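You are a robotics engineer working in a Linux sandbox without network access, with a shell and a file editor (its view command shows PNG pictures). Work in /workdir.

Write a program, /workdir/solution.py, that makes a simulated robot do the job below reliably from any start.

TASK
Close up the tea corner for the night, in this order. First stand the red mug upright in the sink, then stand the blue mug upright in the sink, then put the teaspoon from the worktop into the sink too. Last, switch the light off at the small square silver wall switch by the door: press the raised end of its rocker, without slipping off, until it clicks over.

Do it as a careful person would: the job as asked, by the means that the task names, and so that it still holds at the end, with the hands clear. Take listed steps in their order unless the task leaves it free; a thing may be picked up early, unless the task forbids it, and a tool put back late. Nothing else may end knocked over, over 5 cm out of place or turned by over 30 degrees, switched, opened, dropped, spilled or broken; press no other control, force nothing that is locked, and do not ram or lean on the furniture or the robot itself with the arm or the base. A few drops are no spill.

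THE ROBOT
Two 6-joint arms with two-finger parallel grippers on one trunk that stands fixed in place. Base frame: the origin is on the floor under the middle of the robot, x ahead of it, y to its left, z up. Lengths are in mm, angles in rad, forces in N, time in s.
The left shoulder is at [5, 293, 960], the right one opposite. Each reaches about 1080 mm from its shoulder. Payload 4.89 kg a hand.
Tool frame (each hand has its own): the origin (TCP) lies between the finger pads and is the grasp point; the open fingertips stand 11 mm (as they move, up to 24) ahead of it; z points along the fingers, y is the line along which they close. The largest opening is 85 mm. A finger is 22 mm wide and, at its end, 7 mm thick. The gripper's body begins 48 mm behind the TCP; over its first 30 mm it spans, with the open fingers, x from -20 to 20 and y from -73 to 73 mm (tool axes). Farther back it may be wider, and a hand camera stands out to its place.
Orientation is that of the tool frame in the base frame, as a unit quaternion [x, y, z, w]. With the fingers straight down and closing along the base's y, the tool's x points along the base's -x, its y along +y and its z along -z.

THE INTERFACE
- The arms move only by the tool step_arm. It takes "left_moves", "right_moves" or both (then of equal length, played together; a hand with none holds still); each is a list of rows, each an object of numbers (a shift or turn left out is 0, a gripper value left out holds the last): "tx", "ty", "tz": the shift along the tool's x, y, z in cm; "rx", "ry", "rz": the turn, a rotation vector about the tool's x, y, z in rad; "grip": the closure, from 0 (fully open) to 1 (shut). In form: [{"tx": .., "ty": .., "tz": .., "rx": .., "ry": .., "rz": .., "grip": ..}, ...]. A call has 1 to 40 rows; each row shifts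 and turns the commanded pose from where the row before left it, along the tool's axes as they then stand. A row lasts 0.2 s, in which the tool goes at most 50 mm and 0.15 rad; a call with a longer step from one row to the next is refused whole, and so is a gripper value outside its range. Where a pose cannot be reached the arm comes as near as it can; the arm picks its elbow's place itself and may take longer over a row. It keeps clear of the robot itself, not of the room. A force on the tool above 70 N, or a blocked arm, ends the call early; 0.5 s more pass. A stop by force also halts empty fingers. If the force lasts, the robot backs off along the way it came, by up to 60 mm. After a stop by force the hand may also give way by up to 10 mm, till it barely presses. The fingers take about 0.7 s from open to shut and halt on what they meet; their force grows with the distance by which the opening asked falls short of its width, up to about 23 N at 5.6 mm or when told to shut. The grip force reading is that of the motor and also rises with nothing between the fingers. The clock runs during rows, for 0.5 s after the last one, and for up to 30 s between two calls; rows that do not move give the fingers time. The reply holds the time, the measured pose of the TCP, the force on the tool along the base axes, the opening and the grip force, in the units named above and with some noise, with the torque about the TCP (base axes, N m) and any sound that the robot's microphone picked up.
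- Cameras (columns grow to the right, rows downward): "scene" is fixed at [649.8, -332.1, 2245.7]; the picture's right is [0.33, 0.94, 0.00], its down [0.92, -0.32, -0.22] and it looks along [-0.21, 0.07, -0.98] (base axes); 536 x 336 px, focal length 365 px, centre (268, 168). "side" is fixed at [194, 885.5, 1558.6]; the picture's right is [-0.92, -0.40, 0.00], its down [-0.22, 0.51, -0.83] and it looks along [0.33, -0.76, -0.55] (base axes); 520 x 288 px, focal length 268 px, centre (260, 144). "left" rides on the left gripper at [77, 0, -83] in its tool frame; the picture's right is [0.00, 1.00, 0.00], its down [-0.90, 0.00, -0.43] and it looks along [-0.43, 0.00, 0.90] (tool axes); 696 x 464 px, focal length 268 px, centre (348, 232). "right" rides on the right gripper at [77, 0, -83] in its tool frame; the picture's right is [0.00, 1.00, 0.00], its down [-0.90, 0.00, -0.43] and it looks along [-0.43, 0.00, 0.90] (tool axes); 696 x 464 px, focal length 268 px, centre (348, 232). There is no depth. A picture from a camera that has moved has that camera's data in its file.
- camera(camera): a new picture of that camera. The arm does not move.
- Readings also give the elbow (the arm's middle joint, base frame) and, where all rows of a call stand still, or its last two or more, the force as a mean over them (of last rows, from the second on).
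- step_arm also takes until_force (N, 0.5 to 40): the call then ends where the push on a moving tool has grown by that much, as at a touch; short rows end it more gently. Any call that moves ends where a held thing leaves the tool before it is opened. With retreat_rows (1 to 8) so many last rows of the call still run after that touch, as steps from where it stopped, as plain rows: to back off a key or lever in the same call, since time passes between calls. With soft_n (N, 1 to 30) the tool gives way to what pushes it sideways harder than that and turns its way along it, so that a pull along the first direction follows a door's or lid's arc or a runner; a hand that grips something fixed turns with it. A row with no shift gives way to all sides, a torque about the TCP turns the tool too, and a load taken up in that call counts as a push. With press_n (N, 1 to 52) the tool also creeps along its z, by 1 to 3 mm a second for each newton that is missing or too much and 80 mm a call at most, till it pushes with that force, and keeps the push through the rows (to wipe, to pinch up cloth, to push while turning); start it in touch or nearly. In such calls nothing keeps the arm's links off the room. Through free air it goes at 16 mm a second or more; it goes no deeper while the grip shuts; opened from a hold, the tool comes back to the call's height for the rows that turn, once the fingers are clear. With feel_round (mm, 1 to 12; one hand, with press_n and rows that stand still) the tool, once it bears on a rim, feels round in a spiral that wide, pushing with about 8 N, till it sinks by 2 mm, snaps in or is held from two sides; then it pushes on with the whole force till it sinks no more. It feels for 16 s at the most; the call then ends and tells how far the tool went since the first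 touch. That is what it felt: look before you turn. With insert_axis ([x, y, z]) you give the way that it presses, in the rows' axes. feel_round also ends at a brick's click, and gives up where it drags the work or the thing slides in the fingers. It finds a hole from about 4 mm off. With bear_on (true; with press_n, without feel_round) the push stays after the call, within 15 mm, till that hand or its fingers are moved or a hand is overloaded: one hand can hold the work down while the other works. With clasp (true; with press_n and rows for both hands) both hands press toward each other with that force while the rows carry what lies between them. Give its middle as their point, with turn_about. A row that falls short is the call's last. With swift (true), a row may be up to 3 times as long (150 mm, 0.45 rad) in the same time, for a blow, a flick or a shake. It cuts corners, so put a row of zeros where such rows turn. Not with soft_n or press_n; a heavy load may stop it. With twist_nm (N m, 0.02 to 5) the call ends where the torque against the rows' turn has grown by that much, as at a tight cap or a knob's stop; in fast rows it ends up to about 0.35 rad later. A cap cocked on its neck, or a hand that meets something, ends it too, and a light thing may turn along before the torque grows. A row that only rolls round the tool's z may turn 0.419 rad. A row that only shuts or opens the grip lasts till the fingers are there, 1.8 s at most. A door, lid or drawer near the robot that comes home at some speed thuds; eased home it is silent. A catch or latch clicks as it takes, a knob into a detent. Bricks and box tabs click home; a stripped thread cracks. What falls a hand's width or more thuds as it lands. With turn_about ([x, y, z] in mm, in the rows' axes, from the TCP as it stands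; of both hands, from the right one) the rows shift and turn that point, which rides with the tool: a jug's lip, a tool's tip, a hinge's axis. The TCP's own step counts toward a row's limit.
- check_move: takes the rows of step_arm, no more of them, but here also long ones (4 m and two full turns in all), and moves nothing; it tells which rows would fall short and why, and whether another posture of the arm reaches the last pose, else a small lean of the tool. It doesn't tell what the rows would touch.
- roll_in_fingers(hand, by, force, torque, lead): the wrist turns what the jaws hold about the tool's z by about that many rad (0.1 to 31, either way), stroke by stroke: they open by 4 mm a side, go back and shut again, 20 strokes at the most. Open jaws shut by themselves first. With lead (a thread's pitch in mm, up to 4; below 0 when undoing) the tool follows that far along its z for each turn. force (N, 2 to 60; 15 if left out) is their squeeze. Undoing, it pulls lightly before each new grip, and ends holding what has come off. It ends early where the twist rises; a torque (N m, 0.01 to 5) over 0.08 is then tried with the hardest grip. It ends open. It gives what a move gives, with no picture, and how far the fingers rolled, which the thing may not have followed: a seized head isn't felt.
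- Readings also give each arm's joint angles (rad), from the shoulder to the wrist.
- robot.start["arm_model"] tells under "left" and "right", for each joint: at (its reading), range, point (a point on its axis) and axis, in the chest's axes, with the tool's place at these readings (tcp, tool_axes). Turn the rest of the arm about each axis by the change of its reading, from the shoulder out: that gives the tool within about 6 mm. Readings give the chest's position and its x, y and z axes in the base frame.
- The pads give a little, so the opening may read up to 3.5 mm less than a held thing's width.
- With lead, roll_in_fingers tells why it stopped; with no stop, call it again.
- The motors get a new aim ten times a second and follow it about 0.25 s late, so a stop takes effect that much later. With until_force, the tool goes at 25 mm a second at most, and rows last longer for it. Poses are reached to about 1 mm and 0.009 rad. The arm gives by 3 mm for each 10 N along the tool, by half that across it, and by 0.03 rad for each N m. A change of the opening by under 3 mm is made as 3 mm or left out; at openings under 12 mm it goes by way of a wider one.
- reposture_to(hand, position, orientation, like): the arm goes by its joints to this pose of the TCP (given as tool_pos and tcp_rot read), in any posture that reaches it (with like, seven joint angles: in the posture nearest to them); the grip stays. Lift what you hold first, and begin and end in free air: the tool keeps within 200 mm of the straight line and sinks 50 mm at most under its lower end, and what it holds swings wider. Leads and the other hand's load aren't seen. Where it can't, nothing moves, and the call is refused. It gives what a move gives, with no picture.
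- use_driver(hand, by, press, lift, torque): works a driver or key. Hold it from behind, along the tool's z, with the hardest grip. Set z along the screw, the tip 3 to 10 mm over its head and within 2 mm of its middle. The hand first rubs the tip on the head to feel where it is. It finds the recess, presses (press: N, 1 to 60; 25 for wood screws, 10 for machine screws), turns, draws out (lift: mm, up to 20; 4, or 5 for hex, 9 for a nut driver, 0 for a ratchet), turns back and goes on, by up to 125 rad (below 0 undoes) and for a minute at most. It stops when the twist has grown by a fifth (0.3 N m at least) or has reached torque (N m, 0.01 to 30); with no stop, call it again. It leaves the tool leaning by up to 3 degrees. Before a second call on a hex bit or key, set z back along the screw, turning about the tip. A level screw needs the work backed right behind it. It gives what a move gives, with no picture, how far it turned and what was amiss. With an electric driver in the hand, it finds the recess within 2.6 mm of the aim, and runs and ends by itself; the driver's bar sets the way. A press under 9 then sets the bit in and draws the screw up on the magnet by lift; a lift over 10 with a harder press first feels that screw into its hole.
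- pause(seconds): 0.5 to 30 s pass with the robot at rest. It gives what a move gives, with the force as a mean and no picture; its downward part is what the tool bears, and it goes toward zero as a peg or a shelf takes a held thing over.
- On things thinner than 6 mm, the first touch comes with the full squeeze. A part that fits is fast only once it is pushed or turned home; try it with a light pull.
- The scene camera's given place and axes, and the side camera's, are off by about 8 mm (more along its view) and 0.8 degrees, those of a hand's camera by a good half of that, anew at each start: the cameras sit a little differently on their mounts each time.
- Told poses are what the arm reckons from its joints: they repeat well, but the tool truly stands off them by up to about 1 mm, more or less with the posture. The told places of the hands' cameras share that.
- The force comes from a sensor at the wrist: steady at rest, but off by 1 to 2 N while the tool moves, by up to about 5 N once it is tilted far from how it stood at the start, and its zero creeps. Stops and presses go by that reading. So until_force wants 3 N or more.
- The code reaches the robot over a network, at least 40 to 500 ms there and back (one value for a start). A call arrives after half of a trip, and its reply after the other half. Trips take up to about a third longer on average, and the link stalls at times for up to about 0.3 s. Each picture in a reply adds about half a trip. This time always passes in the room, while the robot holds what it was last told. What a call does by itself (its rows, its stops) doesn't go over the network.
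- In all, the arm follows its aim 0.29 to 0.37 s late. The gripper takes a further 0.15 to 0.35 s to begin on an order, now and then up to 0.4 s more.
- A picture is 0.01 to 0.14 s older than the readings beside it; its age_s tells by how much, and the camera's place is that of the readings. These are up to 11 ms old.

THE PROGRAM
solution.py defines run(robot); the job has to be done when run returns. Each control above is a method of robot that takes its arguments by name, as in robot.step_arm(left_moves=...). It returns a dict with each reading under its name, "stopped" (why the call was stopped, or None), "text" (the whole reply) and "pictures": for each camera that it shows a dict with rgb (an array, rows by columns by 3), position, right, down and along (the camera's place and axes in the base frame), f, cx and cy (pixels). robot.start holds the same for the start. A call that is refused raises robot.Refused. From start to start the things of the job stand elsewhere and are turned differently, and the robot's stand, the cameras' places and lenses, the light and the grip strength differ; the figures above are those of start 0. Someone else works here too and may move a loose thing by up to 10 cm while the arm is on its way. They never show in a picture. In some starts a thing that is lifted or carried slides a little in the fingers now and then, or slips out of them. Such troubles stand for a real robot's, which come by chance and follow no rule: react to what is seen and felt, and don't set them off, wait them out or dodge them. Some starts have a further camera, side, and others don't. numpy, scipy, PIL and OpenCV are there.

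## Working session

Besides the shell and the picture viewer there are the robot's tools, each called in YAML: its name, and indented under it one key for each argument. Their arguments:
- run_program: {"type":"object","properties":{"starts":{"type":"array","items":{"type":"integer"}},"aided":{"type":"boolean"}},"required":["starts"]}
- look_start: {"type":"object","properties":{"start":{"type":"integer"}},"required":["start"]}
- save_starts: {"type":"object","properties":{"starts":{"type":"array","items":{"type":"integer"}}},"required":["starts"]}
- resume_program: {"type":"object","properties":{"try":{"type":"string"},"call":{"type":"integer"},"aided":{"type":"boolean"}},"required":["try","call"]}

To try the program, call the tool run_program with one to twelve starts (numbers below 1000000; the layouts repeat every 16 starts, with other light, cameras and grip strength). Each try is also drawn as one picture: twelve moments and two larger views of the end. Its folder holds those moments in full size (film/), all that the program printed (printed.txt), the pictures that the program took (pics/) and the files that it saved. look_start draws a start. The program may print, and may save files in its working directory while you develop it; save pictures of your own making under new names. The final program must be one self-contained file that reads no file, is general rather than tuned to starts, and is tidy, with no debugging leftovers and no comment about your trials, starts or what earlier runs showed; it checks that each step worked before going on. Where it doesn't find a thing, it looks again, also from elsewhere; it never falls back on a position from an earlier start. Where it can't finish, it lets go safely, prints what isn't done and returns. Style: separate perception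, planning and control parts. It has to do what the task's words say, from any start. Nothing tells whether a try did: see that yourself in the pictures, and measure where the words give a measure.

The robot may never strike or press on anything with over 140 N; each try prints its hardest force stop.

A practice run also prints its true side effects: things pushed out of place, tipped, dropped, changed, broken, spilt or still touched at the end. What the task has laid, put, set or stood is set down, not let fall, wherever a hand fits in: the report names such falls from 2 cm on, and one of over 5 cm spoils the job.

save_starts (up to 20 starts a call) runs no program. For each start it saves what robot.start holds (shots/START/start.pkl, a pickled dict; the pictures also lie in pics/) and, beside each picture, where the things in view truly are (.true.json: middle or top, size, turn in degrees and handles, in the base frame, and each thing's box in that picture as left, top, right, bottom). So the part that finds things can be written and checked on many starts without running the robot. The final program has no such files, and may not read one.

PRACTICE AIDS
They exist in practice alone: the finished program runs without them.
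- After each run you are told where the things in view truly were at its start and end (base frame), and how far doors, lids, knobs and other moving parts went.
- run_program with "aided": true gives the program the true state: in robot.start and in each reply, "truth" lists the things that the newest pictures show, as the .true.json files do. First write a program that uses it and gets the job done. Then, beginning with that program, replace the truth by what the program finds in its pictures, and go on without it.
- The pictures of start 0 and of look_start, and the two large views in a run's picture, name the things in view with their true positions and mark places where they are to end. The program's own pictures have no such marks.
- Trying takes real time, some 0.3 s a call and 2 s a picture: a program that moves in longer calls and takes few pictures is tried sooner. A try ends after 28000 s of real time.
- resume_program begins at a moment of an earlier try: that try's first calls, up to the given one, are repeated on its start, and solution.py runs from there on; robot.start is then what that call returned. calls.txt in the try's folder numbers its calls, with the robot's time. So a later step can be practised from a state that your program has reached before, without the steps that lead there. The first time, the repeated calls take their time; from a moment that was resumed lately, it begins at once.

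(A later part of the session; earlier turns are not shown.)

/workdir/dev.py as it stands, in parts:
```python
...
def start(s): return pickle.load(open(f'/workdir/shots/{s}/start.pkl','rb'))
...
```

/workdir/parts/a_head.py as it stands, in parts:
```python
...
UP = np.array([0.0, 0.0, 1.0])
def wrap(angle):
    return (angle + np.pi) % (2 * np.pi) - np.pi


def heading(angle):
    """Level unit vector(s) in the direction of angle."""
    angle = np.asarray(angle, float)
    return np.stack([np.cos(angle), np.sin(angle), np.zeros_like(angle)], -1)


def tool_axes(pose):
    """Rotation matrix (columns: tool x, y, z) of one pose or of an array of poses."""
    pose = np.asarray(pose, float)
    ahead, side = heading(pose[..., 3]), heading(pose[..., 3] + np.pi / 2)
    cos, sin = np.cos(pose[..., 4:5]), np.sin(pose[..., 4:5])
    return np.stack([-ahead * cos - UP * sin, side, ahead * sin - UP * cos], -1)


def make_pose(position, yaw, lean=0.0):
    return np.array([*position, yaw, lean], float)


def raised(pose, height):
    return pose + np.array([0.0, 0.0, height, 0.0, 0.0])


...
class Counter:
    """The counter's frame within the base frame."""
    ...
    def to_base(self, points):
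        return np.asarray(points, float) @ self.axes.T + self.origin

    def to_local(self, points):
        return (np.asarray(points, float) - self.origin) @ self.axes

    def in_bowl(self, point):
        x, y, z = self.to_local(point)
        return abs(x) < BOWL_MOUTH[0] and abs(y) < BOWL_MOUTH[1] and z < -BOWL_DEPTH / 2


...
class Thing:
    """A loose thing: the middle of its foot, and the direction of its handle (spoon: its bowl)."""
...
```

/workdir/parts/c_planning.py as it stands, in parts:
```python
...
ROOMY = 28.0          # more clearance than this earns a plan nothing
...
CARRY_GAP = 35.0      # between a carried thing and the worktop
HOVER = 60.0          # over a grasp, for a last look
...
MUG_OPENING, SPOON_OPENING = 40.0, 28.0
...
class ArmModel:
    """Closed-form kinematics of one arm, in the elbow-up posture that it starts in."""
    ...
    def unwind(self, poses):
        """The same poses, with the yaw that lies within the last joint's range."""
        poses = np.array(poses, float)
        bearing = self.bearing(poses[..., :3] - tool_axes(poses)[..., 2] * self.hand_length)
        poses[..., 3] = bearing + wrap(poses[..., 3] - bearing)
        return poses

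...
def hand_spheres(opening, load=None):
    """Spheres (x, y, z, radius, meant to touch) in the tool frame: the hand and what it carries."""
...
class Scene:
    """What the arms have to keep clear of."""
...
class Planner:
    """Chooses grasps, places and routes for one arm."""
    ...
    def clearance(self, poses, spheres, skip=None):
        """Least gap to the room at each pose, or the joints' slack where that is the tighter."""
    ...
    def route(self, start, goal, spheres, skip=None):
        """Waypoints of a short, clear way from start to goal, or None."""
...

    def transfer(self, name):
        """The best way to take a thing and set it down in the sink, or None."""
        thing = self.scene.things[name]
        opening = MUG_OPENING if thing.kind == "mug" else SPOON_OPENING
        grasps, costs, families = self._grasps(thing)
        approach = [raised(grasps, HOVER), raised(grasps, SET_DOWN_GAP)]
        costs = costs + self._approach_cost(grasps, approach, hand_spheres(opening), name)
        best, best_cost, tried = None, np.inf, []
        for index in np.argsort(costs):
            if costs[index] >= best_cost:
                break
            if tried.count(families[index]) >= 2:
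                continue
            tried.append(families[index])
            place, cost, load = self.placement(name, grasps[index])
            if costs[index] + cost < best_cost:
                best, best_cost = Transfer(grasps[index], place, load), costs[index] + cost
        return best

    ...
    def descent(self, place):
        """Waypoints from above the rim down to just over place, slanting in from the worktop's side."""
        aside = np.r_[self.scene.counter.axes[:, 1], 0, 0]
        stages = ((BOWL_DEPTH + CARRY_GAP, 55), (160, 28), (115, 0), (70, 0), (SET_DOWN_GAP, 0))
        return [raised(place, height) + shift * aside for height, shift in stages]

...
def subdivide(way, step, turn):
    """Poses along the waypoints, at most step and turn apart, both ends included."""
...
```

```bash
cd /workdir; cat > parts/d_control.py <<'E'
# ======================================================================================
# Control
# ======================================================================================

FULL_OPENING = 85.0
TRAVEL_STEP, CARRY_STEP, TOUCH_STEP = 40.0, 24.0, 3.0   # mm per row
TURN_STEP = 0.12                                        # rad per row
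ROWS_PER_CALL = 40


class Hand:
    """Moves one arm. Rows are steps from the commanded pose, so that pose is kept here."""

    def __init__(self, robot, side):
        self.robot, self.side = robot, side
        self.heard = []
        self.pose = np.zeros(5)
        self._read(robot.start)
        self._aim_at_reading()

    def _read(self, reply):
        self.position = np.array(reply[f"{self.side}_tool_pos"], float)
        self.axes = Rotation.from_quat(reply[f"{self.side}_tcp_rot"]).as_matrix()
        self.force = np.array(reply[f"{self.side}_contact_force"], float)
        self.opening = float(reply[f"{self.side}_grip_width"])
        if reply.get("heard"):
            self.heard.append(str(reply["heard"]))

    def _aim_at_reading(self):
        yaw = np.arctan2(-self.axes[0, 1], self.axes[1, 1])
        lean = np.arctan2(self.axes[:, 2] @ heading(yaw), -self.axes[2, 2])
        self.pose = make_pose(self.position, self.pose[3] + wrap(yaw - self.pose[3]), lean)
        self._aim_axes = self.axes

    def _send(self, rows, **options):
        reply = self.robot.step_arm(**{f"{self.side}_moves": rows}, **options)
        self._read(reply)
        return reply["stopped"]

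    def _rows(self, poses):
        rows, position, axes = [], self.pose[:3], self._aim_axes
        for pose, next_axes in zip(poses, tool_axes(poses)):
            shift = (pose[:3] - position) @ axes / 10
            turn = Rotation.from_matrix(axes.T @ next_axes).as_rotvec()
            rows.append(dict(zip(("tx", "ty", "tz", "rx", "ry", "rz"), map(float, (*shift, *turn)))))
            position, axes = pose[:3], next_axes
        return rows

    def follow(self, waypoints, step=TRAVEL_STEP, opening=None, settle=False, **options):
        """Goes through the waypoints; returns why it was stopped, or None."""
        poses = subdivide([self.pose, *waypoints], step, TURN_STEP)
        poses = np.vstack([poses[1:], poses[[-1] * (2 if settle or len(poses) == 1 else 0)]])
        for first in range(0, len(poses), ROWS_PER_CALL):
            part = poses[first:first + ROWS_PER_CALL]
            rows = self._rows(part)
            if opening is not None:
                rows[0]["grip"] = 1 - opening / FULL_OPENING
            stopped = self._send(rows, **options)
            if stopped:
                self._aim_at_reading()
                return stopped
            self.pose, self._aim_axes = part[-1], tool_axes(part[-1])
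        return None

    def move(self, waypoints, **options):
        """Like follow, through free air: also makes sure that the last waypoint was reached."""
        stopped = self.follow(waypoints, **options)
        for tries_left in (2, 1, 0):
            turn = Rotation.from_matrix(self.axes.T @ self._aim_axes).magnitude()
            if stopped or (np.linalg.norm(self.position - self.pose[:3]) < 3 and turn < 0.025):
                return stopped
            self._aim_at_reading()
            if not tries_left or np.linalg.norm(self.position - waypoints[-1][:3]) > 30:
                break
            stopped = self.follow(waypoints[-1:], settle=True)
        return "the pose was not reached"

    def set_opening(self, opening):
        return self._send([{"grip": 1 - opening / FULL_OPENING}])

    def steady_force(self):
        self._read(self.robot.pause(seconds=0.5))
        return self.force

    def picture(self):
        return self.robot.camera(camera=self.side)["pictures"][self.side]


E
cat > parts/x_aided.py <<'E'
import pickle
def run(robot):
    np.set_printoptions(precision=1,suppress=True,linewidth=150)
    L,R=Hand(robot,'left'),Hand(robot,'right');log=[]
    T=robot.start['truth']
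    c=Counter(np.array([t for t in T if 'sink' in t['name']][0]['top'])+[0,0,170],0.)
    sw=np.array([t for t in T if 'switch' in t['name']][0]['centre'])
    sc=Scene(c);sc.things['kettle']=Thing('kettle',c.to_base([55,603,0]),-np.pi/2)
    P=Planner(ArmModel(robot.start,'left'),sc)
    def upd(T):
        ms=[t for t in T if t['name']=='mug']
        new={}
        if len(ms)==2:
            for n,t in zip(['red','blue'],ms):
                a=np.radians(t['yaw']);new[n]=Thing('mug',np.r_[t['centre'][:2],t['foot_top_z'][0]]-19*heading(a),a);new[n].tilt=t['tilt']
        for t in T:
            if t['name']=='teaspoon': new['spoon']=Thing('spoon',np.r_[t['centre'][:2],t['foot_top_z'][0]],np.radians(t['yaw']));new['spoon'].tilt=t['tilt']
            if t['name']=='kettle base': print('KETTLE',c.to_local(t['centre']),t['yaw']) if not hasattr(c,'k') else 0;c.k=1;sc.things['kettle']=Thing('kettle',np.r_[t['centre'][:2],910],np.radians(t['yaw']))
        return new
    def look(H,tag,held=None):
        r=robot.camera(camera=H.side);log.append(dict(side=H.side,tag=tag,truth=r['truth'],opening=H.opening,position=H.position,axes=H.axes));pickle.dump(log,open('log.pkl','wb'))
        for n,t in upd(r['truth']).items():
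            if n==held: print('   held',n,tag,'tilt',t.tilt,'rel',(t.foot-H.position)@H.axes);continue
            o=sc.things.get(n)
            if o is not None and np.linalg.norm(o.foot-t.foot)>4: print('   MOVED',n,tag,o.foot,'->',t.foot,'yaw %.2f %.2f'%(o.yaw,t.yaw),'tilt',t.tilt)
            sc.things[n]=t
    def go(goal,sph=None,skip=None,**kw):
        way=P.route(L.pose,goal,hand_spheres(L.opening) if sph is None else sph,skip)
        if way is None: print('NO ROUTE',L.pose,goal);raise SystemExit
        return ck(L.move(list(way),**kw))
    def ck(s):
        if s: print('   STOP',s[:150],L.position,L.heard)
        return s
    sc.things.update(upd(T))
    R.move([make_pose((380,-520,1340),-0.5,0.0)])
    views=dict(sink=make_pose(c.to_base((-150,90,250)),0,0),A=make_pose(c.to_base((-250,330,310)),0,0.25),B=make_pose(c.to_base((-250,620,310)),0,0.25))
    try:
      for k in('B','A','sink'): go(views[k],settle=True);look(L,k)
      for n in('red','blue','spoon'):
        for attempt in range(4):
            th=sc.things[n]
            if c.in_bowl(th.foot) or th.tilt>20: break
            op=MUG_OPENING if n!='spoon' else SPOON_OPENING
            tr=P.transfer(n)
            if tr is None: print('NO PLAN',n);break
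            print(n,'grasp',tr.grasp,'lean',tr.grasp[4],'place',tr.place)
            go(raised(tr.grasp,HOVER+70),opening=op,settle=True);look(L,'high '+n)
            if np.linalg.norm(sc.things[n].foot-th.foot)>4: continue
            go(raised(tr.grasp,HOVER),settle=True);look(L,'hover '+n)
            if np.linalg.norm(sc.things[n].foot-th.foot)>4: continue
            if n=='spoon':
                L.move([raised(tr.grasp,15)]);L.follow([raised(tr.grasp,-8)],step=TOUCH_STEP,until_force=4);print('   touch',L.position[2]-tr.grasp[2]);L.move([raised(L.pose,2)])
            else: ck(L.follow([tr.grasp],step=5,until_force=6))
            look(L,'at '+n)
            if np.linalg.norm(sc.things[n].foot-th.foot)>4: L.move([raised(L.pose,HOVER)]);continue
            f0=L.steady_force();L.set_opening(0);print('   width',L.opening,L.force-f0)
            s=ck(L.move([raised(tr.grasp,CARRY_GAP)],step=12,settle=True));print('   lifted',L.opening,L.force-f0);look(L,'lifted '+n,n)
            D=P.descent(tr.place)
            if not s: s=go(D[0],hand_spheres(6,tr.load),n,step=CARRY_STEP);look(L,'entry '+n,n)
            if not s: s=ck(L.move(D[1:],step=CARRY_STEP));look(L,'low '+n,n)
            if s:
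                print('   lost at',L.position-tr.grasp[:3],L.opening,L.force-f0);L.steady_force();look(L,'lost '+n)
                L.move([raised(L.pose,100)],opening=85);go(views['A']);look(L,'A');continue
            L.follow([raised(tr.place,-12)],step=TOUCH_STEP,until_force=4);print('   set',L.position[2]-tr.place[2],L.steady_force()-f0,L.opening);look(L,'set '+n,n)
            L.set_opening(op-8);ck(L.move(D[::-1]))
            sc.things.pop(n)
            go(views['sink'],opening=85,settle=True);look(L,'sink');print('   now',c.to_local(sc.things[n].foot),sc.things[n].tilt,L.heard)
      go(make_pose((380,250,1300),0,0))
    except SystemExit: pass
    R.set_opening(85);look(R,'open')
    for p,yaw,lean in [((380,-560,1330),-1.1,0.95),((470,-600,1300),-1.15,1.2)]:
        ck(R.move([make_pose(p,yaw,lean)],settle=True));look(R,'far')
    def near(back,yaw,lean,dz): 
        p=make_pose(sw+[0,0,dz],yaw,lean);p[:3]-=tool_axes(p)[:,2]*back;return p
    for a in[(140,-1.2,1.25,-20),(110,-0.75,1.25,-20)]:
        ck(R.move([near(*a)],settle=True));look(R,'near')
    R.set_opening(0);p=near(60,-1.2,1.27,20);ck(R.move([p],settle=True));look(R,'shut')
    corners=np.array([[a*11,b*7,24] for a in(-1,1) for b in(-1,1)])@tool_axes(p).T
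    p[:3]=sw+[0,14,20]-corners[np.argmin(corners[:,1])];R.move([p],settle=True);f0=R.force;R.heard=[]
    for F in(12,22,35):
        R.follow([p+[0,-30,0,0,0]],step=1.5,until_force=F);print('press',F,R.position-p[:3],R.force-f0,R.heard)
        if R.heard: break
    R.move([p,near(140,-1.2,1.25,-20)],settle=True);look(R,'after')
E
cat parts/a_head.py parts/c_planning.py parts/d_control.py parts/x_aided.py > solution.py
```

```text
(no output)
```

run_program:
  starts: [1,5,12]
  aided: true

```text
start 1: the program ran to its end; ended at 134 s after 91 calls; force stops 0; side effects: none; picture: runs/005_start1/film.png
truly, at the start (base frame, mm): mug middle [559.0, 218.0, 957.0], turned -147.0 degrees; sink bowl inside top [811.0, -155.0, 740.0], turned -90.0 degrees; mug middle [794.0, 159.0, 957.0], turned -95.0 degrees; teaspoon middle [657.0, 459.0, 917.0], turned 145.0 degrees; door light switch rocker middle [610.0, -886.0, 1243.0], turned to 7.0 degrees (shut -7.0, open 7.0)
truly, at the end (base frame, mm): mug middle [728.0, -242.0, 787.0], turned -146.0 degrees; sink bowl inside top [811.0, -155.0, 740.0], turned -90.0 degrees; mug middle [710.0, -141.0, 787.0], turned -137.0 degrees; teaspoon middle [798.0, -32.0, 747.0], turned 160.0 degrees; door light switch rocker middle [610.0, -886.0, 1243.0], turned to -7.0 degrees (shut -7.0, open 7.0)
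truly, parts that move: door light switch rocker turns from -7 (shut) to 7 (open) degrees: 7 at the start, -7 to 7 on the way, -7 at the end; kettle lid turns from 0 (shut) to 82 (open) degrees: -0 at the start, -0 to -0 on the way, -0 at the end; kettle switch turns from 0 (shut) to 14 (open) degrees: 0 at the start, 0 to 0 on the way, 0 at the end; tap spout turns from 0 (shut) to 60 (open) degrees: 0 at the start, 0 to 0 on the way, 0 at the end; top tea counter drawer slides from 0 (shut) to 475 (open) mm: 0 at the start, 0 to 0 on the way, 0 at the end; second tea counter drawer slides from 0 (shut) to 475 (open) mm: 0 at the start, 0 to 0 on the way, 0 at the end; tap lever turns from 0 (shut) to 40 (open) degrees: 0 at the start, 0 to 0 on the way, 0 at the end; third tea counter drawer slides from 0 (shut) to 475 (open) mm: 0 at the start, 0 to 0 on the way, 0 at the end
KETTLE [ 55. 603.  11.] -90.0
red grasp [605.8 248.4 994.   -1.    0.4] lean 0.38 place [ 772.8 -211.6  824.    -1.     0.4]
   width 8.0 [0.4 0.1 0.4]
   lifted 8.0 [ 0.2 -0.1 -3.3]
   held red lifted red tilt 0 rel [ 27.8 -34.4  80. ]
   held red entry red tilt 0 rel [ 28.2 -34.4  80.1]
   held red low red tilt 0 rel [ 27.9 -34.2  79.6]
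   set 0.10000000000002274 [ 0.1 -0.6 -2.9] 8.0
   held red set red tilt 0 rel [ 27.6 -34.3  79.7]
   now [ -67.2  -76.4 -170. ] 0 []
blue grasp [806.4 213.1 994.   -0.3   0. ] lean 0.0 place [ 752.8 -111.6  824.    -1.     0. ]
   width 5.2 [-0.5 -0.8  0.8]
   lifted 5.2 [-0.5 -0.3 -3.6]
   held blue lifted blue tilt 2 rel [ -0.2 -34.   86.2]
   held blue entry blue tilt 2 rel [  0.2 -34.9  86.7]
   held blue low blue tilt 2 rel [ -0.1 -34.6  86.4]
   set 0.39999999999997726 [ 0.  -0.4 -2.6] 5.2
   held blue set blue tilt 1 rel [ -0.3 -34.9  85.8]
   now [ -87.1   27.  -170. ] 0 []
spoon grasp [669.3 450.4 935.5  -0.6   0. ] lean 0.0 place [815.1 -35.1 765.5  -0.3   0. ]
   touch -2.2999999999999545
   width 7.6 [-0.1  0.2 -0.5]
   lifted 7.6 [ 0.2  0.6 -0.9]
   held spoon lifted spoon tilt 0 rel [16.1 -0.3 25.2]
   held spoon entry spoon tilt 0 rel [16.5 -1.3 25. ]
   held spoon low spoon tilt 0 rel [16.7 -0.2 25.2]
   set -0.2999999999999545 [ 0.2 -0.1  0.1] 7.6
   held spoon set spoon tilt 0 rel [16.9 -0.4 25.2]
   now [ -13.  123. -170.] 0 []
press 12 [  0.4 -15.4  -0.5] [0.1 2.4 0.3] ['click']

start 5: the program ran to its end; ended at 82 s after 45 calls; force stops 0; side effects: none; picture: runs/005_start5/film.png
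truly, at the start (base frame, mm): mug middle [547.0, 215.0, 957.0], turned 76.0 degrees; sink bowl inside top [811.0, -155.0, 740.0], turned -90.0 degrees; mug middle [942.0, 176.0, 957.0], turned 73.0 degrees; teaspoon middle [549.0, 388.0, 917.0], turned 156.0 degrees; door light switch rocker middle [610.0, -886.0, 1243.0], turned to 7.0 degrees (shut -7.0, open 7.0)
truly, at the end (base frame, mm): mug middle [719.0, -239.0, 787.0], turned -29.0 degrees; sink bowl inside top [811.0, -155.0, 740.0], turned -90.0 degrees; mug middle [942.0, 176.0, 957.0], turned 73.0 degrees; teaspoon middle [549.0, 388.0, 917.0], turned 156.0 degrees; door light switch rocker middle [610.0, -886.0, 1243.0], turned to -7.0 degrees (shut -7.0, open 7.0); tap spout middle [968.0, -155.0, 1182.0], turned to 0.0 degrees (shut 0.0, open 60.0); tap lever middle [1046.0, -215.0, 982.0], turned to 0.0 degrees (shut 0.0, open 40.0)
truly, parts that move: door light switch rocker turns from -7 (shut) to 7 (open) degrees: 7 at the start, -7 to 7 on the way, -7 at the end; kettle lid turns from 0 (shut) to 82 (open) degrees: -0 at the start, -0 to -0 on the way, -0 at the end; kettle switch turns from 0 (shut) to 14 (open) degrees: 0 at the start, 0 to 0 on the way, 0 at the end; tap spout turns from 0 (shut) to 60 (open) degrees: 0 at the start, 0 to 0 on the way, 0 at the end; tap lever turns from 0 (shut) to 40 (open) degrees: 0 at the start, 0 to 0 on the way, 0 at the end; top tea counter drawer slides from 0 (shut) to 475 (open) mm: 0 at the start, 0 to 0 on the way, 0 at the end; right tea counter sink cupboard door turns from 0 (shut) to 94 (open) degrees: 0 at the start, 0 to 0 on the way, 0 at the end
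KETTLE [ 55. 603.  11.] -90.0
red grasp [516.  222.1 994.    0.8   0.2] lean 0.2 place [ 732.8 -211.6  824.    -1.     0.2]
   width 7.3 [ 0.7  0.8 -0.1]
   lifted 7.3 [ 0.2  0.4 -4. ]
   held red lifted red tilt 1 rel [ 16.1 -36.   83.2]
   held red entry red tilt 1 rel [ 16.2 -35.8  83.7]
   held red low red tilt 1 rel [ 16.3 -35.7  83.2]
   set 0.7000000000000455 [-1.3  0.3 -4.1] 7.3
   held red set red tilt 1 rel [ 16.3 -35.7  83.3]
   now [-108.6  -74.8 -170. ] 0 []
blue grasp [911.4 184.7 994.    0.8   0.4] lean 0.38 place [ 752.8 -111.6  824.    -1.     0.4]
NO ROUTE [ 661.  -65. 1160.    0.    0.] [ 911.4  184.7 1124.     0.8    0.4]
press 12 [ -1.2 -16.   -1.4] [0.4 2.  1.8] ['click']

start 12: the program ran to its end; ended at 35 s after 22 calls; force stops 0; side effects: none; picture: runs/005_start12/film.png
truly, at the start (base frame, mm): mug middle [542.0, 128.0, 957.0], turned -55.0 degrees; sink bowl inside top [811.0, -205.0, 740.0], turned -90.0 degrees; mug middle [885.0, 173.0, 957.0], turned 164.0 degrees; teaspoon middle [646.0, 464.0, 917.0], turned 156.0 degrees; door light switch rocker middle [610.0, -936.0, 1243.0], turned to 7.0 degrees (shut -7.0, open 7.0)
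truly, at the end (base frame, mm): mug middle [542.0, 128.0, 957.0], turned -55.0 degrees; sink bowl inside top [811.0, -205.0, 740.0], turned -90.0 degrees; mug middle [885.0, 173.0, 957.0], turned 164.0 degrees; teaspoon middle [646.0, 464.0, 917.0], turned 156.0 degrees; door light switch rocker middle [610.0, -936.0, 1243.0], turned to -7.0 degrees (shut -7.0, open 7.0); kettle switch middle [769.0, 343.0, 948.0], turned to 0.0 degrees (shut 0.0, open 14.0); kettle lid middle [867.0, 395.0, 1125.0], turned to -0.0 degrees (shut 0.0, open 82.0)
truly, parts that move: door light switch rocker turns from -7 (shut) to 7 (open) degrees: 7 at the start, -7 to 7 on the way, -7 at the end; kettle lid turns from 0 (shut) to 82 (open) degrees: -0 at the start, -0 to -0 on the way, -0 at the end; kettle switch turns from 0 (shut) to 14 (open) degrees: 0 at the start, 0 to 0 on the way, 0 at the end
KETTLE [ 55. 603.  11.] -90.0
NO ROUTE [ 561.   125.  1220.     0.     0.2] [ 661. -115. 1160.    0.    0.]
press 12 [  0.2 -15.    0.1] [0.5 2.2 1.1] ['click']
```

```bash
cd /workdir
python3 - <<'E'
s=open('parts/c_planning.py').read()
s=s.replace('''    def transfer(self, name):''','''    def viewpoint(self, target, distance, yaw, lean=0.0):
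        """A clear pose whose fingers point at target from about distance, near that yaw and lean."""
        options = np.array([(far, turn, tip) for far in (1.0, 0.85, 1.15) for turn in np.arange(-1.5, 1.51, 0.25)
                            for tip in np.arange(0, 0.8, 0.1)])
        poses = np.c_[np.zeros((len(options), 3)), yaw + options[:, 1], options[:, 2]]
        poses[:, :3] = target - tool_axes(poses)[..., 2] * distance * options[:, :1]
        poses = self.arm.unwind(poses)
        costs = np.abs(options - (1.0, 0.0, lean)) @ (8.0, 1.0, 8.0)
        costs[self.clearance(poses, hand_spheres(85)) < ROOMY] = np.inf
        return poses[np.argmin(costs)] if np.isfinite(costs.min()) else None

    def transfer(self, name):''')
open('parts/c_planning.py','w').write(s)
s=open('parts/x_aided.py').read()
a=s.index('    views=dict');b=s.index('    try:')
s=s[:a]+'''    class V:
        def __getitem__(s,k): return {'sink':lambda:P.viewpoint(c.to_base((-60,20,-170)),400,0),'A':lambda:P.viewpoint(c.to_base((-110,380,0)),330,0,0.2),'B':lambda:P.viewpoint(c.to_base((-150,640,0)),330,0,0.2)}[k]()
    views=V()
'''+s[b:]
s=s.replace("go(raised(tr.grasp,HOVER+70),opening=op,settle=True);look(L,'high '+n)","go(P.viewpoint(th.foot+40*UP,190,tr.grasp[3],0.1),opening=op,settle=True);look(L,'high '+n)")
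s=s.replace("if n==held: print('   held'","if n==held and (t.tilt>3 or tag[:3]=='set' or tag[:3]=='lif'): print('   held'").replace("@H.axes);continue\n","@H.axes)\n            if n==held: continue\n")
open('parts/x_aided.py','w').write(s)
E
cat parts/a_head.py parts/c_planning.py parts/d_control.py parts/x_aided.py > solution.py
```

```text
(no output)
```

run_program:
  starts: [2,3,4,5,12,7]
  aided: true

```text
start 2: the program ran to its end; ended at 156 s after 92 calls; force stops 0; side effects: none; picture: runs/006_start2/film.png
truly, at the start (base frame, mm): mug middle [479.0, 129.0, 957.0], turned 34.0 degrees; sink bowl inside top [711.0, -205.0, 740.0], turned -90.0 degrees; mug middle [726.0, 143.0, 957.0], turned 112.0 degrees; teaspoon middle [490.0, 355.0, 917.0], turned -18.0 degrees; door light switch rocker middle [510.0, -936.0, 1243.0], turned to 7.0 degrees (shut -7.0, open 7.0)
truly, at the end (base frame, mm): mug middle [640.0, -308.0, 787.0], turned -28.0 degrees; sink bowl inside top [711.0, -205.0, 740.0], turned -90.0 degrees; mug middle [610.0, -171.0, 787.0], turned 142.0 degrees; teaspoon middle [720.0, -79.0, 747.0], turned 0.0 degrees; door light switch rocker middle [510.0, -936.0, 1243.0], turned to -7.0 degrees (shut -7.0, open 7.0); kettle lid middle [767.0, 395.0, 1125.0], turned to -0.0 degrees (shut 0.0, open 82.0)
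truly, parts that move: door light switch rocker turns from -7 (shut) to 7 (open) degrees: 7 at the start, -7 to 7 on the way, -7 at the end; kettle lid turns from 0 (shut) to 82 (open) degrees: -0 at the start, -0 to -0 on the way, -0 at the end; kettle switch turns from 0 (shut) to 14 (open) degrees: 0 at the start, 0 to 0 on the way, 0 at the end; tap spout turns from 0 (shut) to 60 (open) degrees: 0 at the start, 0 to 0 on the way, 0 at the end; tap lever turns from 0 (shut) to 40 (open) degrees: 0 at the start, 0 to 0 on the way, 0 at the end; top tea counter drawer slides from 0 (shut) to 475 (open) mm: 0 at the start, 0 to 0 on the way, 0 at the end; second tea counter drawer slides from 0 (shut) to 475 (open) mm: 0 at the start, 0 to 0 on the way, 0 at the end; left tea counter sink cupboard door turns from 0 (shut) to 94 (open) degrees: 0 at the start, 0 to 0 on the way, 0 at the end
KETTLE [ 55. 603.  11.] -90.0
red grasp [460.7 155.  994.    0.1   0.2] lean 0.2 place [ 652.8 -281.6  824.    -1.     0.2]
   width 7.1 [0.  0.  0.4]
   lifted 7.1 [-0.6 -0.3 -3.5]
   held red lifted red tilt 1 rel [ 15.1 -35.5  83.8]
   set 0.8999999999999773 [-0.4 -1.  -2.2] 7.1
   held red set red tilt 1 rel [ 15.9 -35.4  83.5]
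   now [ -87.8  -94.1 -170. ] 0 []
blue grasp [739.5  89.2 994.    0.2   0. ] lean 0.0 place [ 644.6 -208.2  824.     0.7    0. ]
   width 5.6 [0.9 0.3 1.7]
   lifted 5.6 [-0.1 -0.2 -3.9]
   held blue lifted blue tilt 2 rel [-0.3 35.2 89.1]
   set 2.3999999999999773 [-0.7 -0.6 -3. ] 5.6
   held blue set blue tilt 1 rel [-0.6 33.7 87.6]
   now [ -86.    22.3 -170. ] 0 []
spoon grasp [475.7 359.6 935.5  -0.3   0. ] lean 0.0 place [706.  -80.  765.5  -0.    0. ]
   touch -1.7999999999999545
   width 7.1 [ 0.  -0.3  0. ]
   lifted 7.1 [0.1 0.1 0.2]
   held spoon lifted spoon tilt 1 rel [-14.2   0.2  26.1]
   set 0.10000000000002274 [-0.8 -0.1  0.7] 7.1
   held spoon set spoon tilt 1 rel [-14.2   0.5  25.6]
   now [   9.  126. -170.] 0 []
press 12 [ -0.8 -15.5  -1.1] [ 0.5  1.9 -0.9] ['click']

start 3: the program ran to its end; ended at 149 s after 94 calls; force stops 0; side effects: none; picture: runs/006_start3/film.png
truly, at the start (base frame, mm): mug middle [546.0, 135.0, 957.0], turned -126.0 degrees; sink bowl inside top [711.0, -205.0, 740.0], turned -90.0 degrees; mug middle [720.0, 169.0, 957.0], turned 62.0 degrees; teaspoon middle [420.0, 243.0, 917.0], turned -96.0 degrees; door light switch rocker middle [510.0, -936.0, 1243.0], turned to 7.0 degrees (shut -7.0, open 7.0)
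truly, at the end (base frame, mm): mug middle [632.0, -315.0, 787.0], turned -128.0 degrees; sink bowl inside top [711.0, -205.0, 740.0], turned -90.0 degrees; mug middle [637.0, -189.0, 787.0], turned -32.0 degrees; teaspoon middle [722.0, -79.0, 747.0], turned -22.0 degrees; door light switch rocker middle [510.0, -936.0, 1243.0], turned to -7.0 degrees (shut -7.0, open 7.0); kettle lid middle [767.0, 395.0, 1125.0], turned to -0.0 degrees (shut 0.0, open 82.0)
truly, parts that move: door light switch rocker turns from -7 (shut) to 7 (open) degrees: 7 at the start, -7 to 7 on the way, -7 at the end; kettle lid turns from 0 (shut) to 82 (open) degrees: -0 at the start, -0 to -0 on the way, -0 at the end; kettle switch turns from 0 (shut) to 14 (open) degrees: 0 at the start, 0 to 0 on the way, 0 at the end; tap spout turns from 0 (shut) to 60 (open) degrees: 0 at the start, 0 to 0 on the way, 0 at the end; tap lever turns from 0 (shut) to 40 (open) degrees: 0 at the start, 0 to 0 on the way, 0 at the end; top tea counter drawer slides from 0 (shut) to 475 (open) mm: 0 at the start, 0 to 0 on the way, 0 at the end; second tea counter drawer slides from 0 (shut) to 475 (open) mm: 0 at the start, 0 to 0 on the way, 0 at the end; left tea counter sink cupboard door turns from 0 (shut) to 94 (open) degrees: 0 at the start, 0 to 0 on the way, 0 at the end
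KETTLE [ 55. 603.  11.] -90.0
red grasp [578.8 180.1 994.   -0.6   0.2] lean 0.2 place [ 664.6 -271.8  824.    -0.7    0.2]
   width 6.9 [-0.1  0.2  0.6]
   lifted 6.9 [-0.1  0.  -3.7]
   held red lifted red tilt 1 rel [ 15.4 -35.4  84.6]
   set 0.7000000000000455 [-0.3  0.8 -2.2] 6.9
   held red set red tilt 0 rel [ 15.1 -35.2  83.4]
   now [ -67.3  -95.  -170. ] 0 []
blue grasp [691.6 183.4 994.    0.6   0. ] lean 0.0 place [ 652.8 -161.6  824.    -1.     0. ]
   width 5.5 [ 1.  -0.2  1.1]
   lifted 5.5 [ 0.1  0.  -3.1]
   held blue lifted blue tilt 2 rel [  0.6 -36.3  86.7]
   set 1.5 [-0.3  0.  -2.9] 5.5
   held blue set blue tilt 1 rel [  0.7 -36.2  86.8]
   now [ -90.1   26.1 -170. ] 0 []
spoon grasp [421.6 257.9 935.5   1.5   0. ] lean 0.0 place [715.1 -85.1 765.5  -0.3   0. ]
   MOVED spoon hover spoon [420. 243. 910.] -> [447. 168. 907.] yaw -1.68 -1.68 tilt 13
spoon grasp [448.6 182.9 932.5  -1.7   0. ] lean 0.0 place [706.9 -74.9 765.5  -0.3   0. ]
   touch 1.0
   width 7.6 [-0.1 -0.1 -0.1]
   lifted 7.6 [ 0.1 -0.5  0.2]
   held spoon lifted spoon tilt 10 rel [-15.   -1.   28.2]
   held spoon entry spoon tilt 10 rel [-15.   -0.9  27.4]
   held spoon low spoon tilt 10 rel [-14.4  -0.8  27.5]
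   set -0.2999999999999545 [-0.7 -0.2  0.2] 7.6
   held spoon set spoon tilt 10 rel [-14.7  -0.5  28.2]
   now [  11.  126. -173.] 13 []
press 12 [  0.7 -16.1   1.4] [ 0.4  2.9 -0.6] ['click']

start 4: the program ran to its end; ended at 157 s after 90 calls; force stops 0; side effects: none; picture: runs/006_start4/film.png
truly, at the start (base frame, mm): mug middle [517.0, 363.0, 957.0], turned 164.0 degrees; sink bowl inside top [761.0, -205.0, 740.0], turned -90.0 degrees; mug middle [879.0, 123.0, 957.0], turned 103.0 degrees; teaspoon middle [498.0, 89.0, 917.0], turned 68.0 degrees; door light switch rocker middle [560.0, -936.0, 1243.0], turned to 7.0 degrees (shut -7.0, open 7.0)
truly, at the end (base frame, mm): mug middle [672.0, -303.0, 787.0], turned 95.0 degrees; sink bowl inside top [761.0, -205.0, 740.0], turned -90.0 degrees; mug middle [688.0, -189.0, 787.0], turned -33.0 degrees; teaspoon middle [752.0, -81.0, 747.0], turned 160.0 degrees; door light switch rocker middle [560.0, -936.0, 1243.0], turned to -7.0 degrees (shut -7.0, open 7.0)
truly, parts that move: door light switch rocker turns from -7 (shut) to 7 (open) degrees: 7 at the start, -7 to 7 on the way, -7 at the end; kettle lid turns from 0 (shut) to 82 (open) degrees: -0 at the start, -0 to -0 on the way, -0 at the end; kettle switch turns from 0 (shut) to 14 (open) degrees: 0 at the start, 0 to 0 on the way, 0 at the end; tap spout turns from 0 (shut) to 60 (open) degrees: 0 at the start, 0 to 0 on the way, 0 at the end; tap lever turns from 0 (shut) to 40 (open) degrees: 0 at the start, 0 to 0 on the way, 0 at the end; top tea counter drawer slides from 0 (shut) to 475 (open) mm: 0 at the start, 0 to 0 on the way, 0 at the end; second tea counter drawer slides from 0 (shut) to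 475 (open) mm: 0 at the start, 0 to 0 on the way, 0 at the end; right tea counter sink cupboard door turns from 0 (shut) to 94 (open) degrees: 0 at the start, 0 to 0 on the way, 0 at the end
KETTLE [ 55. 603.  11.] -90.0
red grasp [526.4 393.4 994.    0.2   0.4] lean 0.38 place [ 702.8 -301.6  824.    -1.     0.4]
   width 8.0 [-0.1 -0.3  0.9]
   lifted 8.0 [ 0.  -0.9 -3.2]
   held red lifted red tilt 1 rel [ 29.1 -34.5  80.5]
   set 0.0 [ 0.5 -0.4 -2. ] 8.0
   held red set red tilt 0 rel [ 28.9 -34.2  79.3]
   now [ -87.3 -116.9 -170. ] 0 []
blue grasp [848.1 115.2 994.    1.3   0. ] lean 0.0 place [ 702.8 -161.6  824.    -1.     0. ]
   width 5.6 [-0.3  0.5  1.1]
   lifted 5.6 [ 0.4 -0.6 -2.8]
   held blue lifted blue tilt 2 rel [  1.6 -35.5  89. ]
   set 3.1000000000000227 [-0.9 -0.7 -1.9] 5.6
   held blue set blue tilt 1 rel [  1.2 -35.2  87.2]
   now [ -88.9   26.3 -170. ] 0 []
spoon grasp [492.4  75.1 935.5  -2.    0. ] lean 0.0 place [765.1 -85.1 765.5  -0.3   0. ]
   touch -2.0
   width 7.6 [-0.1  0.5  0.1]
   lifted 7.6 [-0.2 -1.1 -0.7]
   held spoon lifted spoon tilt 0 rel [14.1 -0.4 25.8]
   set -0.20000000000004547 [-0.5  0.1 -0.1] 7.6
   held spoon set spoon tilt 0 rel [14.6  0.3 25.2]
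   now [  -9.  124. -170.] 0 []
press 12 [ -1.2 -15.6  -0.4] [ 0.6  2.2 -0.2] ['click']

start 5: the program ran to its end; ended at 166 s after 90 calls; force stops 0; side effects: none; picture: runs/006_start5/film.png
truly, at the start (base frame, mm): mug middle [547.0, 215.0, 957.0], turned 76.0 degrees; sink bowl inside top [811.0, -155.0, 740.0], turned -90.0 degrees; mug middle [942.0, 176.0, 957.0], turned 73.0 degrees; teaspoon middle [549.0, 388.0, 917.0], turned 156.0 degrees; door light switch rocker middle [610.0, -886.0, 1243.0], turned to 7.0 degrees (shut -7.0, open 7.0)
truly, at the end (base frame, mm): mug middle [720.0, -239.0, 787.0], turned -28.0 degrees; sink bowl inside top [811.0, -155.0, 740.0], turned -90.0 degrees; mug middle [740.0, -140.0, 787.0], turned -30.0 degrees; teaspoon middle [801.0, -30.0, 747.0], turned 160.0 degrees; door light switch rocker middle [610.0, -886.0, 1243.0], turned to -7.0 degrees (shut -7.0, open 7.0)
truly, parts that move: door light switch rocker turns from -7 (shut) to 7 (open) degrees: 7 at the start, -7 to 7 on the way, -7 at the end; kettle lid turns from 0 (shut) to 82 (open) degrees: -0 at the start, -0 to -0 on the way, -0 at the end; kettle switch turns from 0 (shut) to 14 (open) degrees: 0 at the start, 0 to 0 on the way, 0 at the end; tap spout turns from 0 (shut) to 60 (open) degrees: 0 at the start, 0 to 0 on the way, 0 at the end; tap lever turns from 0 (shut) to 40 (open) degrees: 0 at the start, 0 to 0 on the way, 0 at the end; top tea counter drawer slides from 0 (shut) to 475 (open) mm: 0 at the start, 0 to 0 on the way, 0 at the end; right tea counter sink cupboard door turns from 0 (shut) to 94 (open) degrees: 0 at the start, 0 to 0 on the way, 0 at the end; second tea counter drawer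 slides from 0 (shut) to 475 (open) mm: 0 at the start, 0 to 0 on the way, 0 at the end
KETTLE [ 55. 603.  11.] -90.0
red grasp [516.  222.1 994.    0.8   0.2] lean 0.2 place [ 732.8 -211.6  824.    -1.     0.2]
   width 7.3 [0.5 0.7 0.3]
   lifted 7.3 [-0.1  0.4 -2.9]
   held red lifted red tilt 0 rel [ 15.8 -36.   83.4]
   set 0.7000000000000455 [-1.5  0.2 -3.4] 7.3
   held red set red tilt 0 rel [ 15.6 -35.2  83.4]
   now [-107.8  -75.1 -170. ] 0 []
blue grasp [911.4 184.7 994.    0.8   0.4] lean 0.38 place [ 752.8 -111.6  824.    -1.     0.4]
   width 8.4 [-0.1 -0.3  0. ]
   lifted 8.4 [-0.7 -0.1 -3.3]
   held blue lifted blue tilt 0 rel [ 31.2 -35.1  80.9]
   set 3.2999999999999545 [-2.1  0.1 -2.4] 8.1
   held blue set blue tilt 1 rel [ 31.1 -34.5  81.5]
   now [ -87.5   24.5 -170. ] 0 []
spoon grasp [562.7 381.9 935.5  -0.4   0. ] lean 0.0 place [815.1 -35.1 765.5  -0.3   0. ]
   touch -2.2999999999999545
   width 7.6 [-0.1 -0.1  0. ]
   lifted 7.6 [ 0.  -0.3 -0.8]
   held spoon lifted spoon tilt 0 rel [15.4 -0.1 25.8]
   set -0.2999999999999545 [ 0.4 -0.4  0.6] 7.6
   held spoon set spoon tilt 0 rel [15.  -0.1 25.2]
   now [ -10.  125. -170.] 0 []
press 12 [ -0.4 -15.9  -1.7] [0.1 2.4 0. ] ['click']

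start 12: the program ran to its end; ended at 156 s after 91 calls; force stops 0; side effects: none; picture: runs/006_start12/film.png
truly, at the start (base frame, mm): mug middle [542.0, 128.0, 957.0], turned -55.0 degrees; sink bowl inside top [811.0, -205.0, 740.0], turned -90.0 degrees; mug middle [885.0, 173.0, 957.0], turned 164.0 degrees; teaspoon middle [646.0, 464.0, 917.0], turned 156.0 degrees; door light switch rocker middle [610.0, -936.0, 1243.0], turned to 7.0 degrees (shut -7.0, open 7.0)
truly, at the end (base frame, mm): mug middle [711.0, -293.0, 787.0], turned -137.0 degrees; sink bowl inside top [811.0, -205.0, 740.0], turned -90.0 degrees; mug middle [787.0, -113.0, 787.0], turned 149.0 degrees; teaspoon middle [702.0, -181.0, 747.0], turned -120.0 degrees; door light switch rocker middle [610.0, -936.0, 1243.0], turned to -7.0 degrees (shut -7.0, open 7.0)
truly, parts that move: door light switch rocker turns from -7 (shut) to 7 (open) degrees: 7 at the start, -7 to 7 on the way, -7 at the end; kettle lid turns from 0 (shut) to 82 (open) degrees: -0 at the start, -0 to -0 on the way, -0 at the end; kettle switch turns from 0 (shut) to 14 (open) degrees: 0 at the start, 0 to 0 on the way, 0 at the end; tap spout turns from 0 (shut) to 60 (open) degrees: 0 at the start, 0 to 0 on the way, 0 at the end; tap lever turns from 0 (shut) to 40 (open) degrees: 0 at the start, 0 to 0 on the way, 0 at the end; top tea counter drawer slides from 0 (shut) to 475 (open) mm: 0 at the start, 0 to 0 on the way, 0 at the end; second tea counter drawer slides from 0 (shut) to 475 (open) mm: 0 at the start, 0 to 0 on the way, 0 at the end; left tea counter sink cupboard door turns from 0 (shut) to 94 (open) degrees: 0 at the start, 0 to 0 on the way, 0 at the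 end
KETTLE [ 55. 603.  11.] -90.0
red grasp [516.7 177.4 994.    0.4   0.4] lean 0.38 place [ 752.8 -261.6  824.    -1.     0.4]
   width 8.0 [ 0.9 -0.2  0.1]
   lifted 7.6 [ 0.1  0.3 -4.1]
   held red lifted red tilt 1 rel [ 29.5 -33.7  80.7]
   set 0.7000000000000455 [-1.2 -2.4 -4.5] 7.6
   held red set red tilt 1 rel [ 29.8 -34.1  80.4]
   now [ -86.1  -75.  -170. ] 0 []
blue grasp [896.9 131.6 994.   -0.2   0.2] lean 0.2 place [ 788.4 -154.5  824.    -0.3    0.2]
   width 6.8 [-1.1  0.2  1.3]
   lifted 6.8 [-0.3 -0.4 -3.4]
   held blue lifted blue tilt 1 rel [13.9 35.5 84. ]
   set 0.5 [-0.1 -0.7 -2.9] 6.8
   held blue set blue tilt 1 rel [13.9 35.8 83.2]
   now [  -7.7   82.2 -170. ] 0 []
spoon grasp [663.3 456.3 937.2  -0.4  -0.2] lean -0.2 place [ 710.4 -163.6  767.2    1.    -0.2]
   touch -2.0069605069354566
   width 7.6 [ 0.3  0.1 -0.1]
   lifted 7.6 [ 0.5 -0.4 -1. ]
   held spoon lifted spoon tilt 0 rel [13.2 -0.  30.1]
   set -0.0069605069354565785 [-0.9 -1.5 -0.4] 7.6
   held spoon set spoon tilt 0 rel [13.  -0.5 30.4]
   now [-109.   24. -170.] 0 []
press 12 [  1.1 -14.7  -1.1] [ 0.6  2.6 -0.8] ['click']

start 7: the program ran to its end; ended at 131 s after 90 calls; force stops 0; side effects: none; picture: runs/006_start7/film.png
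truly, at the start (base frame, mm): mug middle [627.0, 266.0, 957.0], turned -128.0 degrees; sink bowl inside top [811.0, -105.0, 740.0], turned -90.0 degrees; mug middle [811.0, 242.0, 957.0], turned -7.0 degrees; teaspoon middle [698.0, 420.0, 917.0], turned -100.0 degrees; door light switch rocker middle [610.0, -836.0, 1243.0], turned to 7.0 degrees (shut -7.0, open 7.0)
truly, at the end (base frame, mm): mug middle [733.0, -214.0, 787.0], turned -127.0 degrees; sink bowl inside top [811.0, -105.0, 740.0], turned -90.0 degrees; mug middle [710.0, -91.0, 787.0], turned -138.0 degrees; teaspoon middle [802.0, 20.0, 747.0], turned 160.0 degrees; door light switch rocker middle [610.0, -836.0, 1243.0], turned to -7.0 degrees (shut -7.0, open 7.0)
truly, parts that move: door light switch rocker turns from -7 (shut) to 7 (open) degrees: 7 at the start, -7 to 7 on the way, -7 at the end; kettle lid turns from 0 (shut) to 82 (open) degrees: -0 at the start, -0 to -0 on the way, -0 at the end; kettle switch turns from 0 (shut) to 14 (open) degrees: 0 at the start, 0 to 0 on the way, 0 at the end; tap spout turns from 0 (shut) to 60 (open) degrees: 0 at the start, 0 to 0 on the way, 0 at the end; tap lever turns from 0 (shut) to 40 (open) degrees: 0 at the start, 0 to 0 on the way, 0 at the end; top tea counter drawer slides from 0 (shut) to 475 (open) mm: 0 at the start, 0 to 0 on the way, 0 at the end; second tea counter drawer slides from 0 (shut) to 475 (open) mm: 0 at the start, 0 to 0 on the way, 0 at the end; third tea counter drawer slides from 0 (shut) to 475 (open) mm: 0 at the start, 0 to 0 on the way, 0 at the end
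KETTLE [ 55. 603.  11.] -90.0
red grasp [661.3 309.9 994.   -0.7   0.2] lean 0.2 place [ 764.6 -171.8  824.    -0.7    0.2]
   width 6.8 [-0.4  0.3  0.2]
   lifted 6.8 [-0.5  0.5 -3. ]
   held red lifted red tilt 0 rel [ 15.8 -34.7  83.9]
   set 0.5 [-0.1  0.4 -1.9] 6.8
   held red set red tilt 0 rel [ 14.7 -34.3  83.4]
   now [ -66.6  -93.8 -170. ] 0 []
blue grasp [757.4 256.3 994.    1.2   0. ] lean 0.0 place [752.8 -61.6 824.   -1.    0. ]
   width 5.6 [ 0.3 -1.2  0.6]
   lifted 5.6 [-0.6 -0.2 -3.5]
   held blue lifted blue tilt 2 rel [ -0.6 -33.8  88.5]
   set 2.5 [-1.  -0.3 -2.4] 5.6
   held blue set blue tilt 1 rel [  0.2 -34.2  87.8]
   now [ -86.9   26.7 -170. ] 0 []
spoon grasp [700.6 434.8 935.5   1.4   0. ] lean 0.0 place [815.1  14.9 765.5  -0.3   0. ]
   touch -1.6000000000000227
   width 7.6 [-0.1  0.3 -0.1]
   lifted 7.6 [-0.3  0.4 -0.5]
   held spoon lifted spoon tilt 0 rel [14.9  0.5 26.4]
   set 0.5 [-0.3  0.4 -0.1] 7.6
   held spoon set spoon tilt 0 rel [14.4  0.1 26. ]
   now [  -9.  125. -170.] 0 []
press 12 [ -1.  -15.6  -0.9] [0.7 2.6 1.1] ['click']
```

```bash
cd /workdir
python3 - <<'E'
s=open('parts/x_aided.py').read()
s=s.replace("import pickle\n","""import pickle,builtins
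def print(*a):
    t=' '.join(map(str,a));open('dbg.txt','a').write(t+'\\n')
    if any(k in t for k in('MOVED','STOP','lost','NO ')): builtins.print(t)
""")
open('parts/x_aided.py','w').write(s)
E
cat parts/a_head.py parts/c_planning.py parts/d_control.py parts/x_aided.py > solution.py
```

```text
(no output)
```

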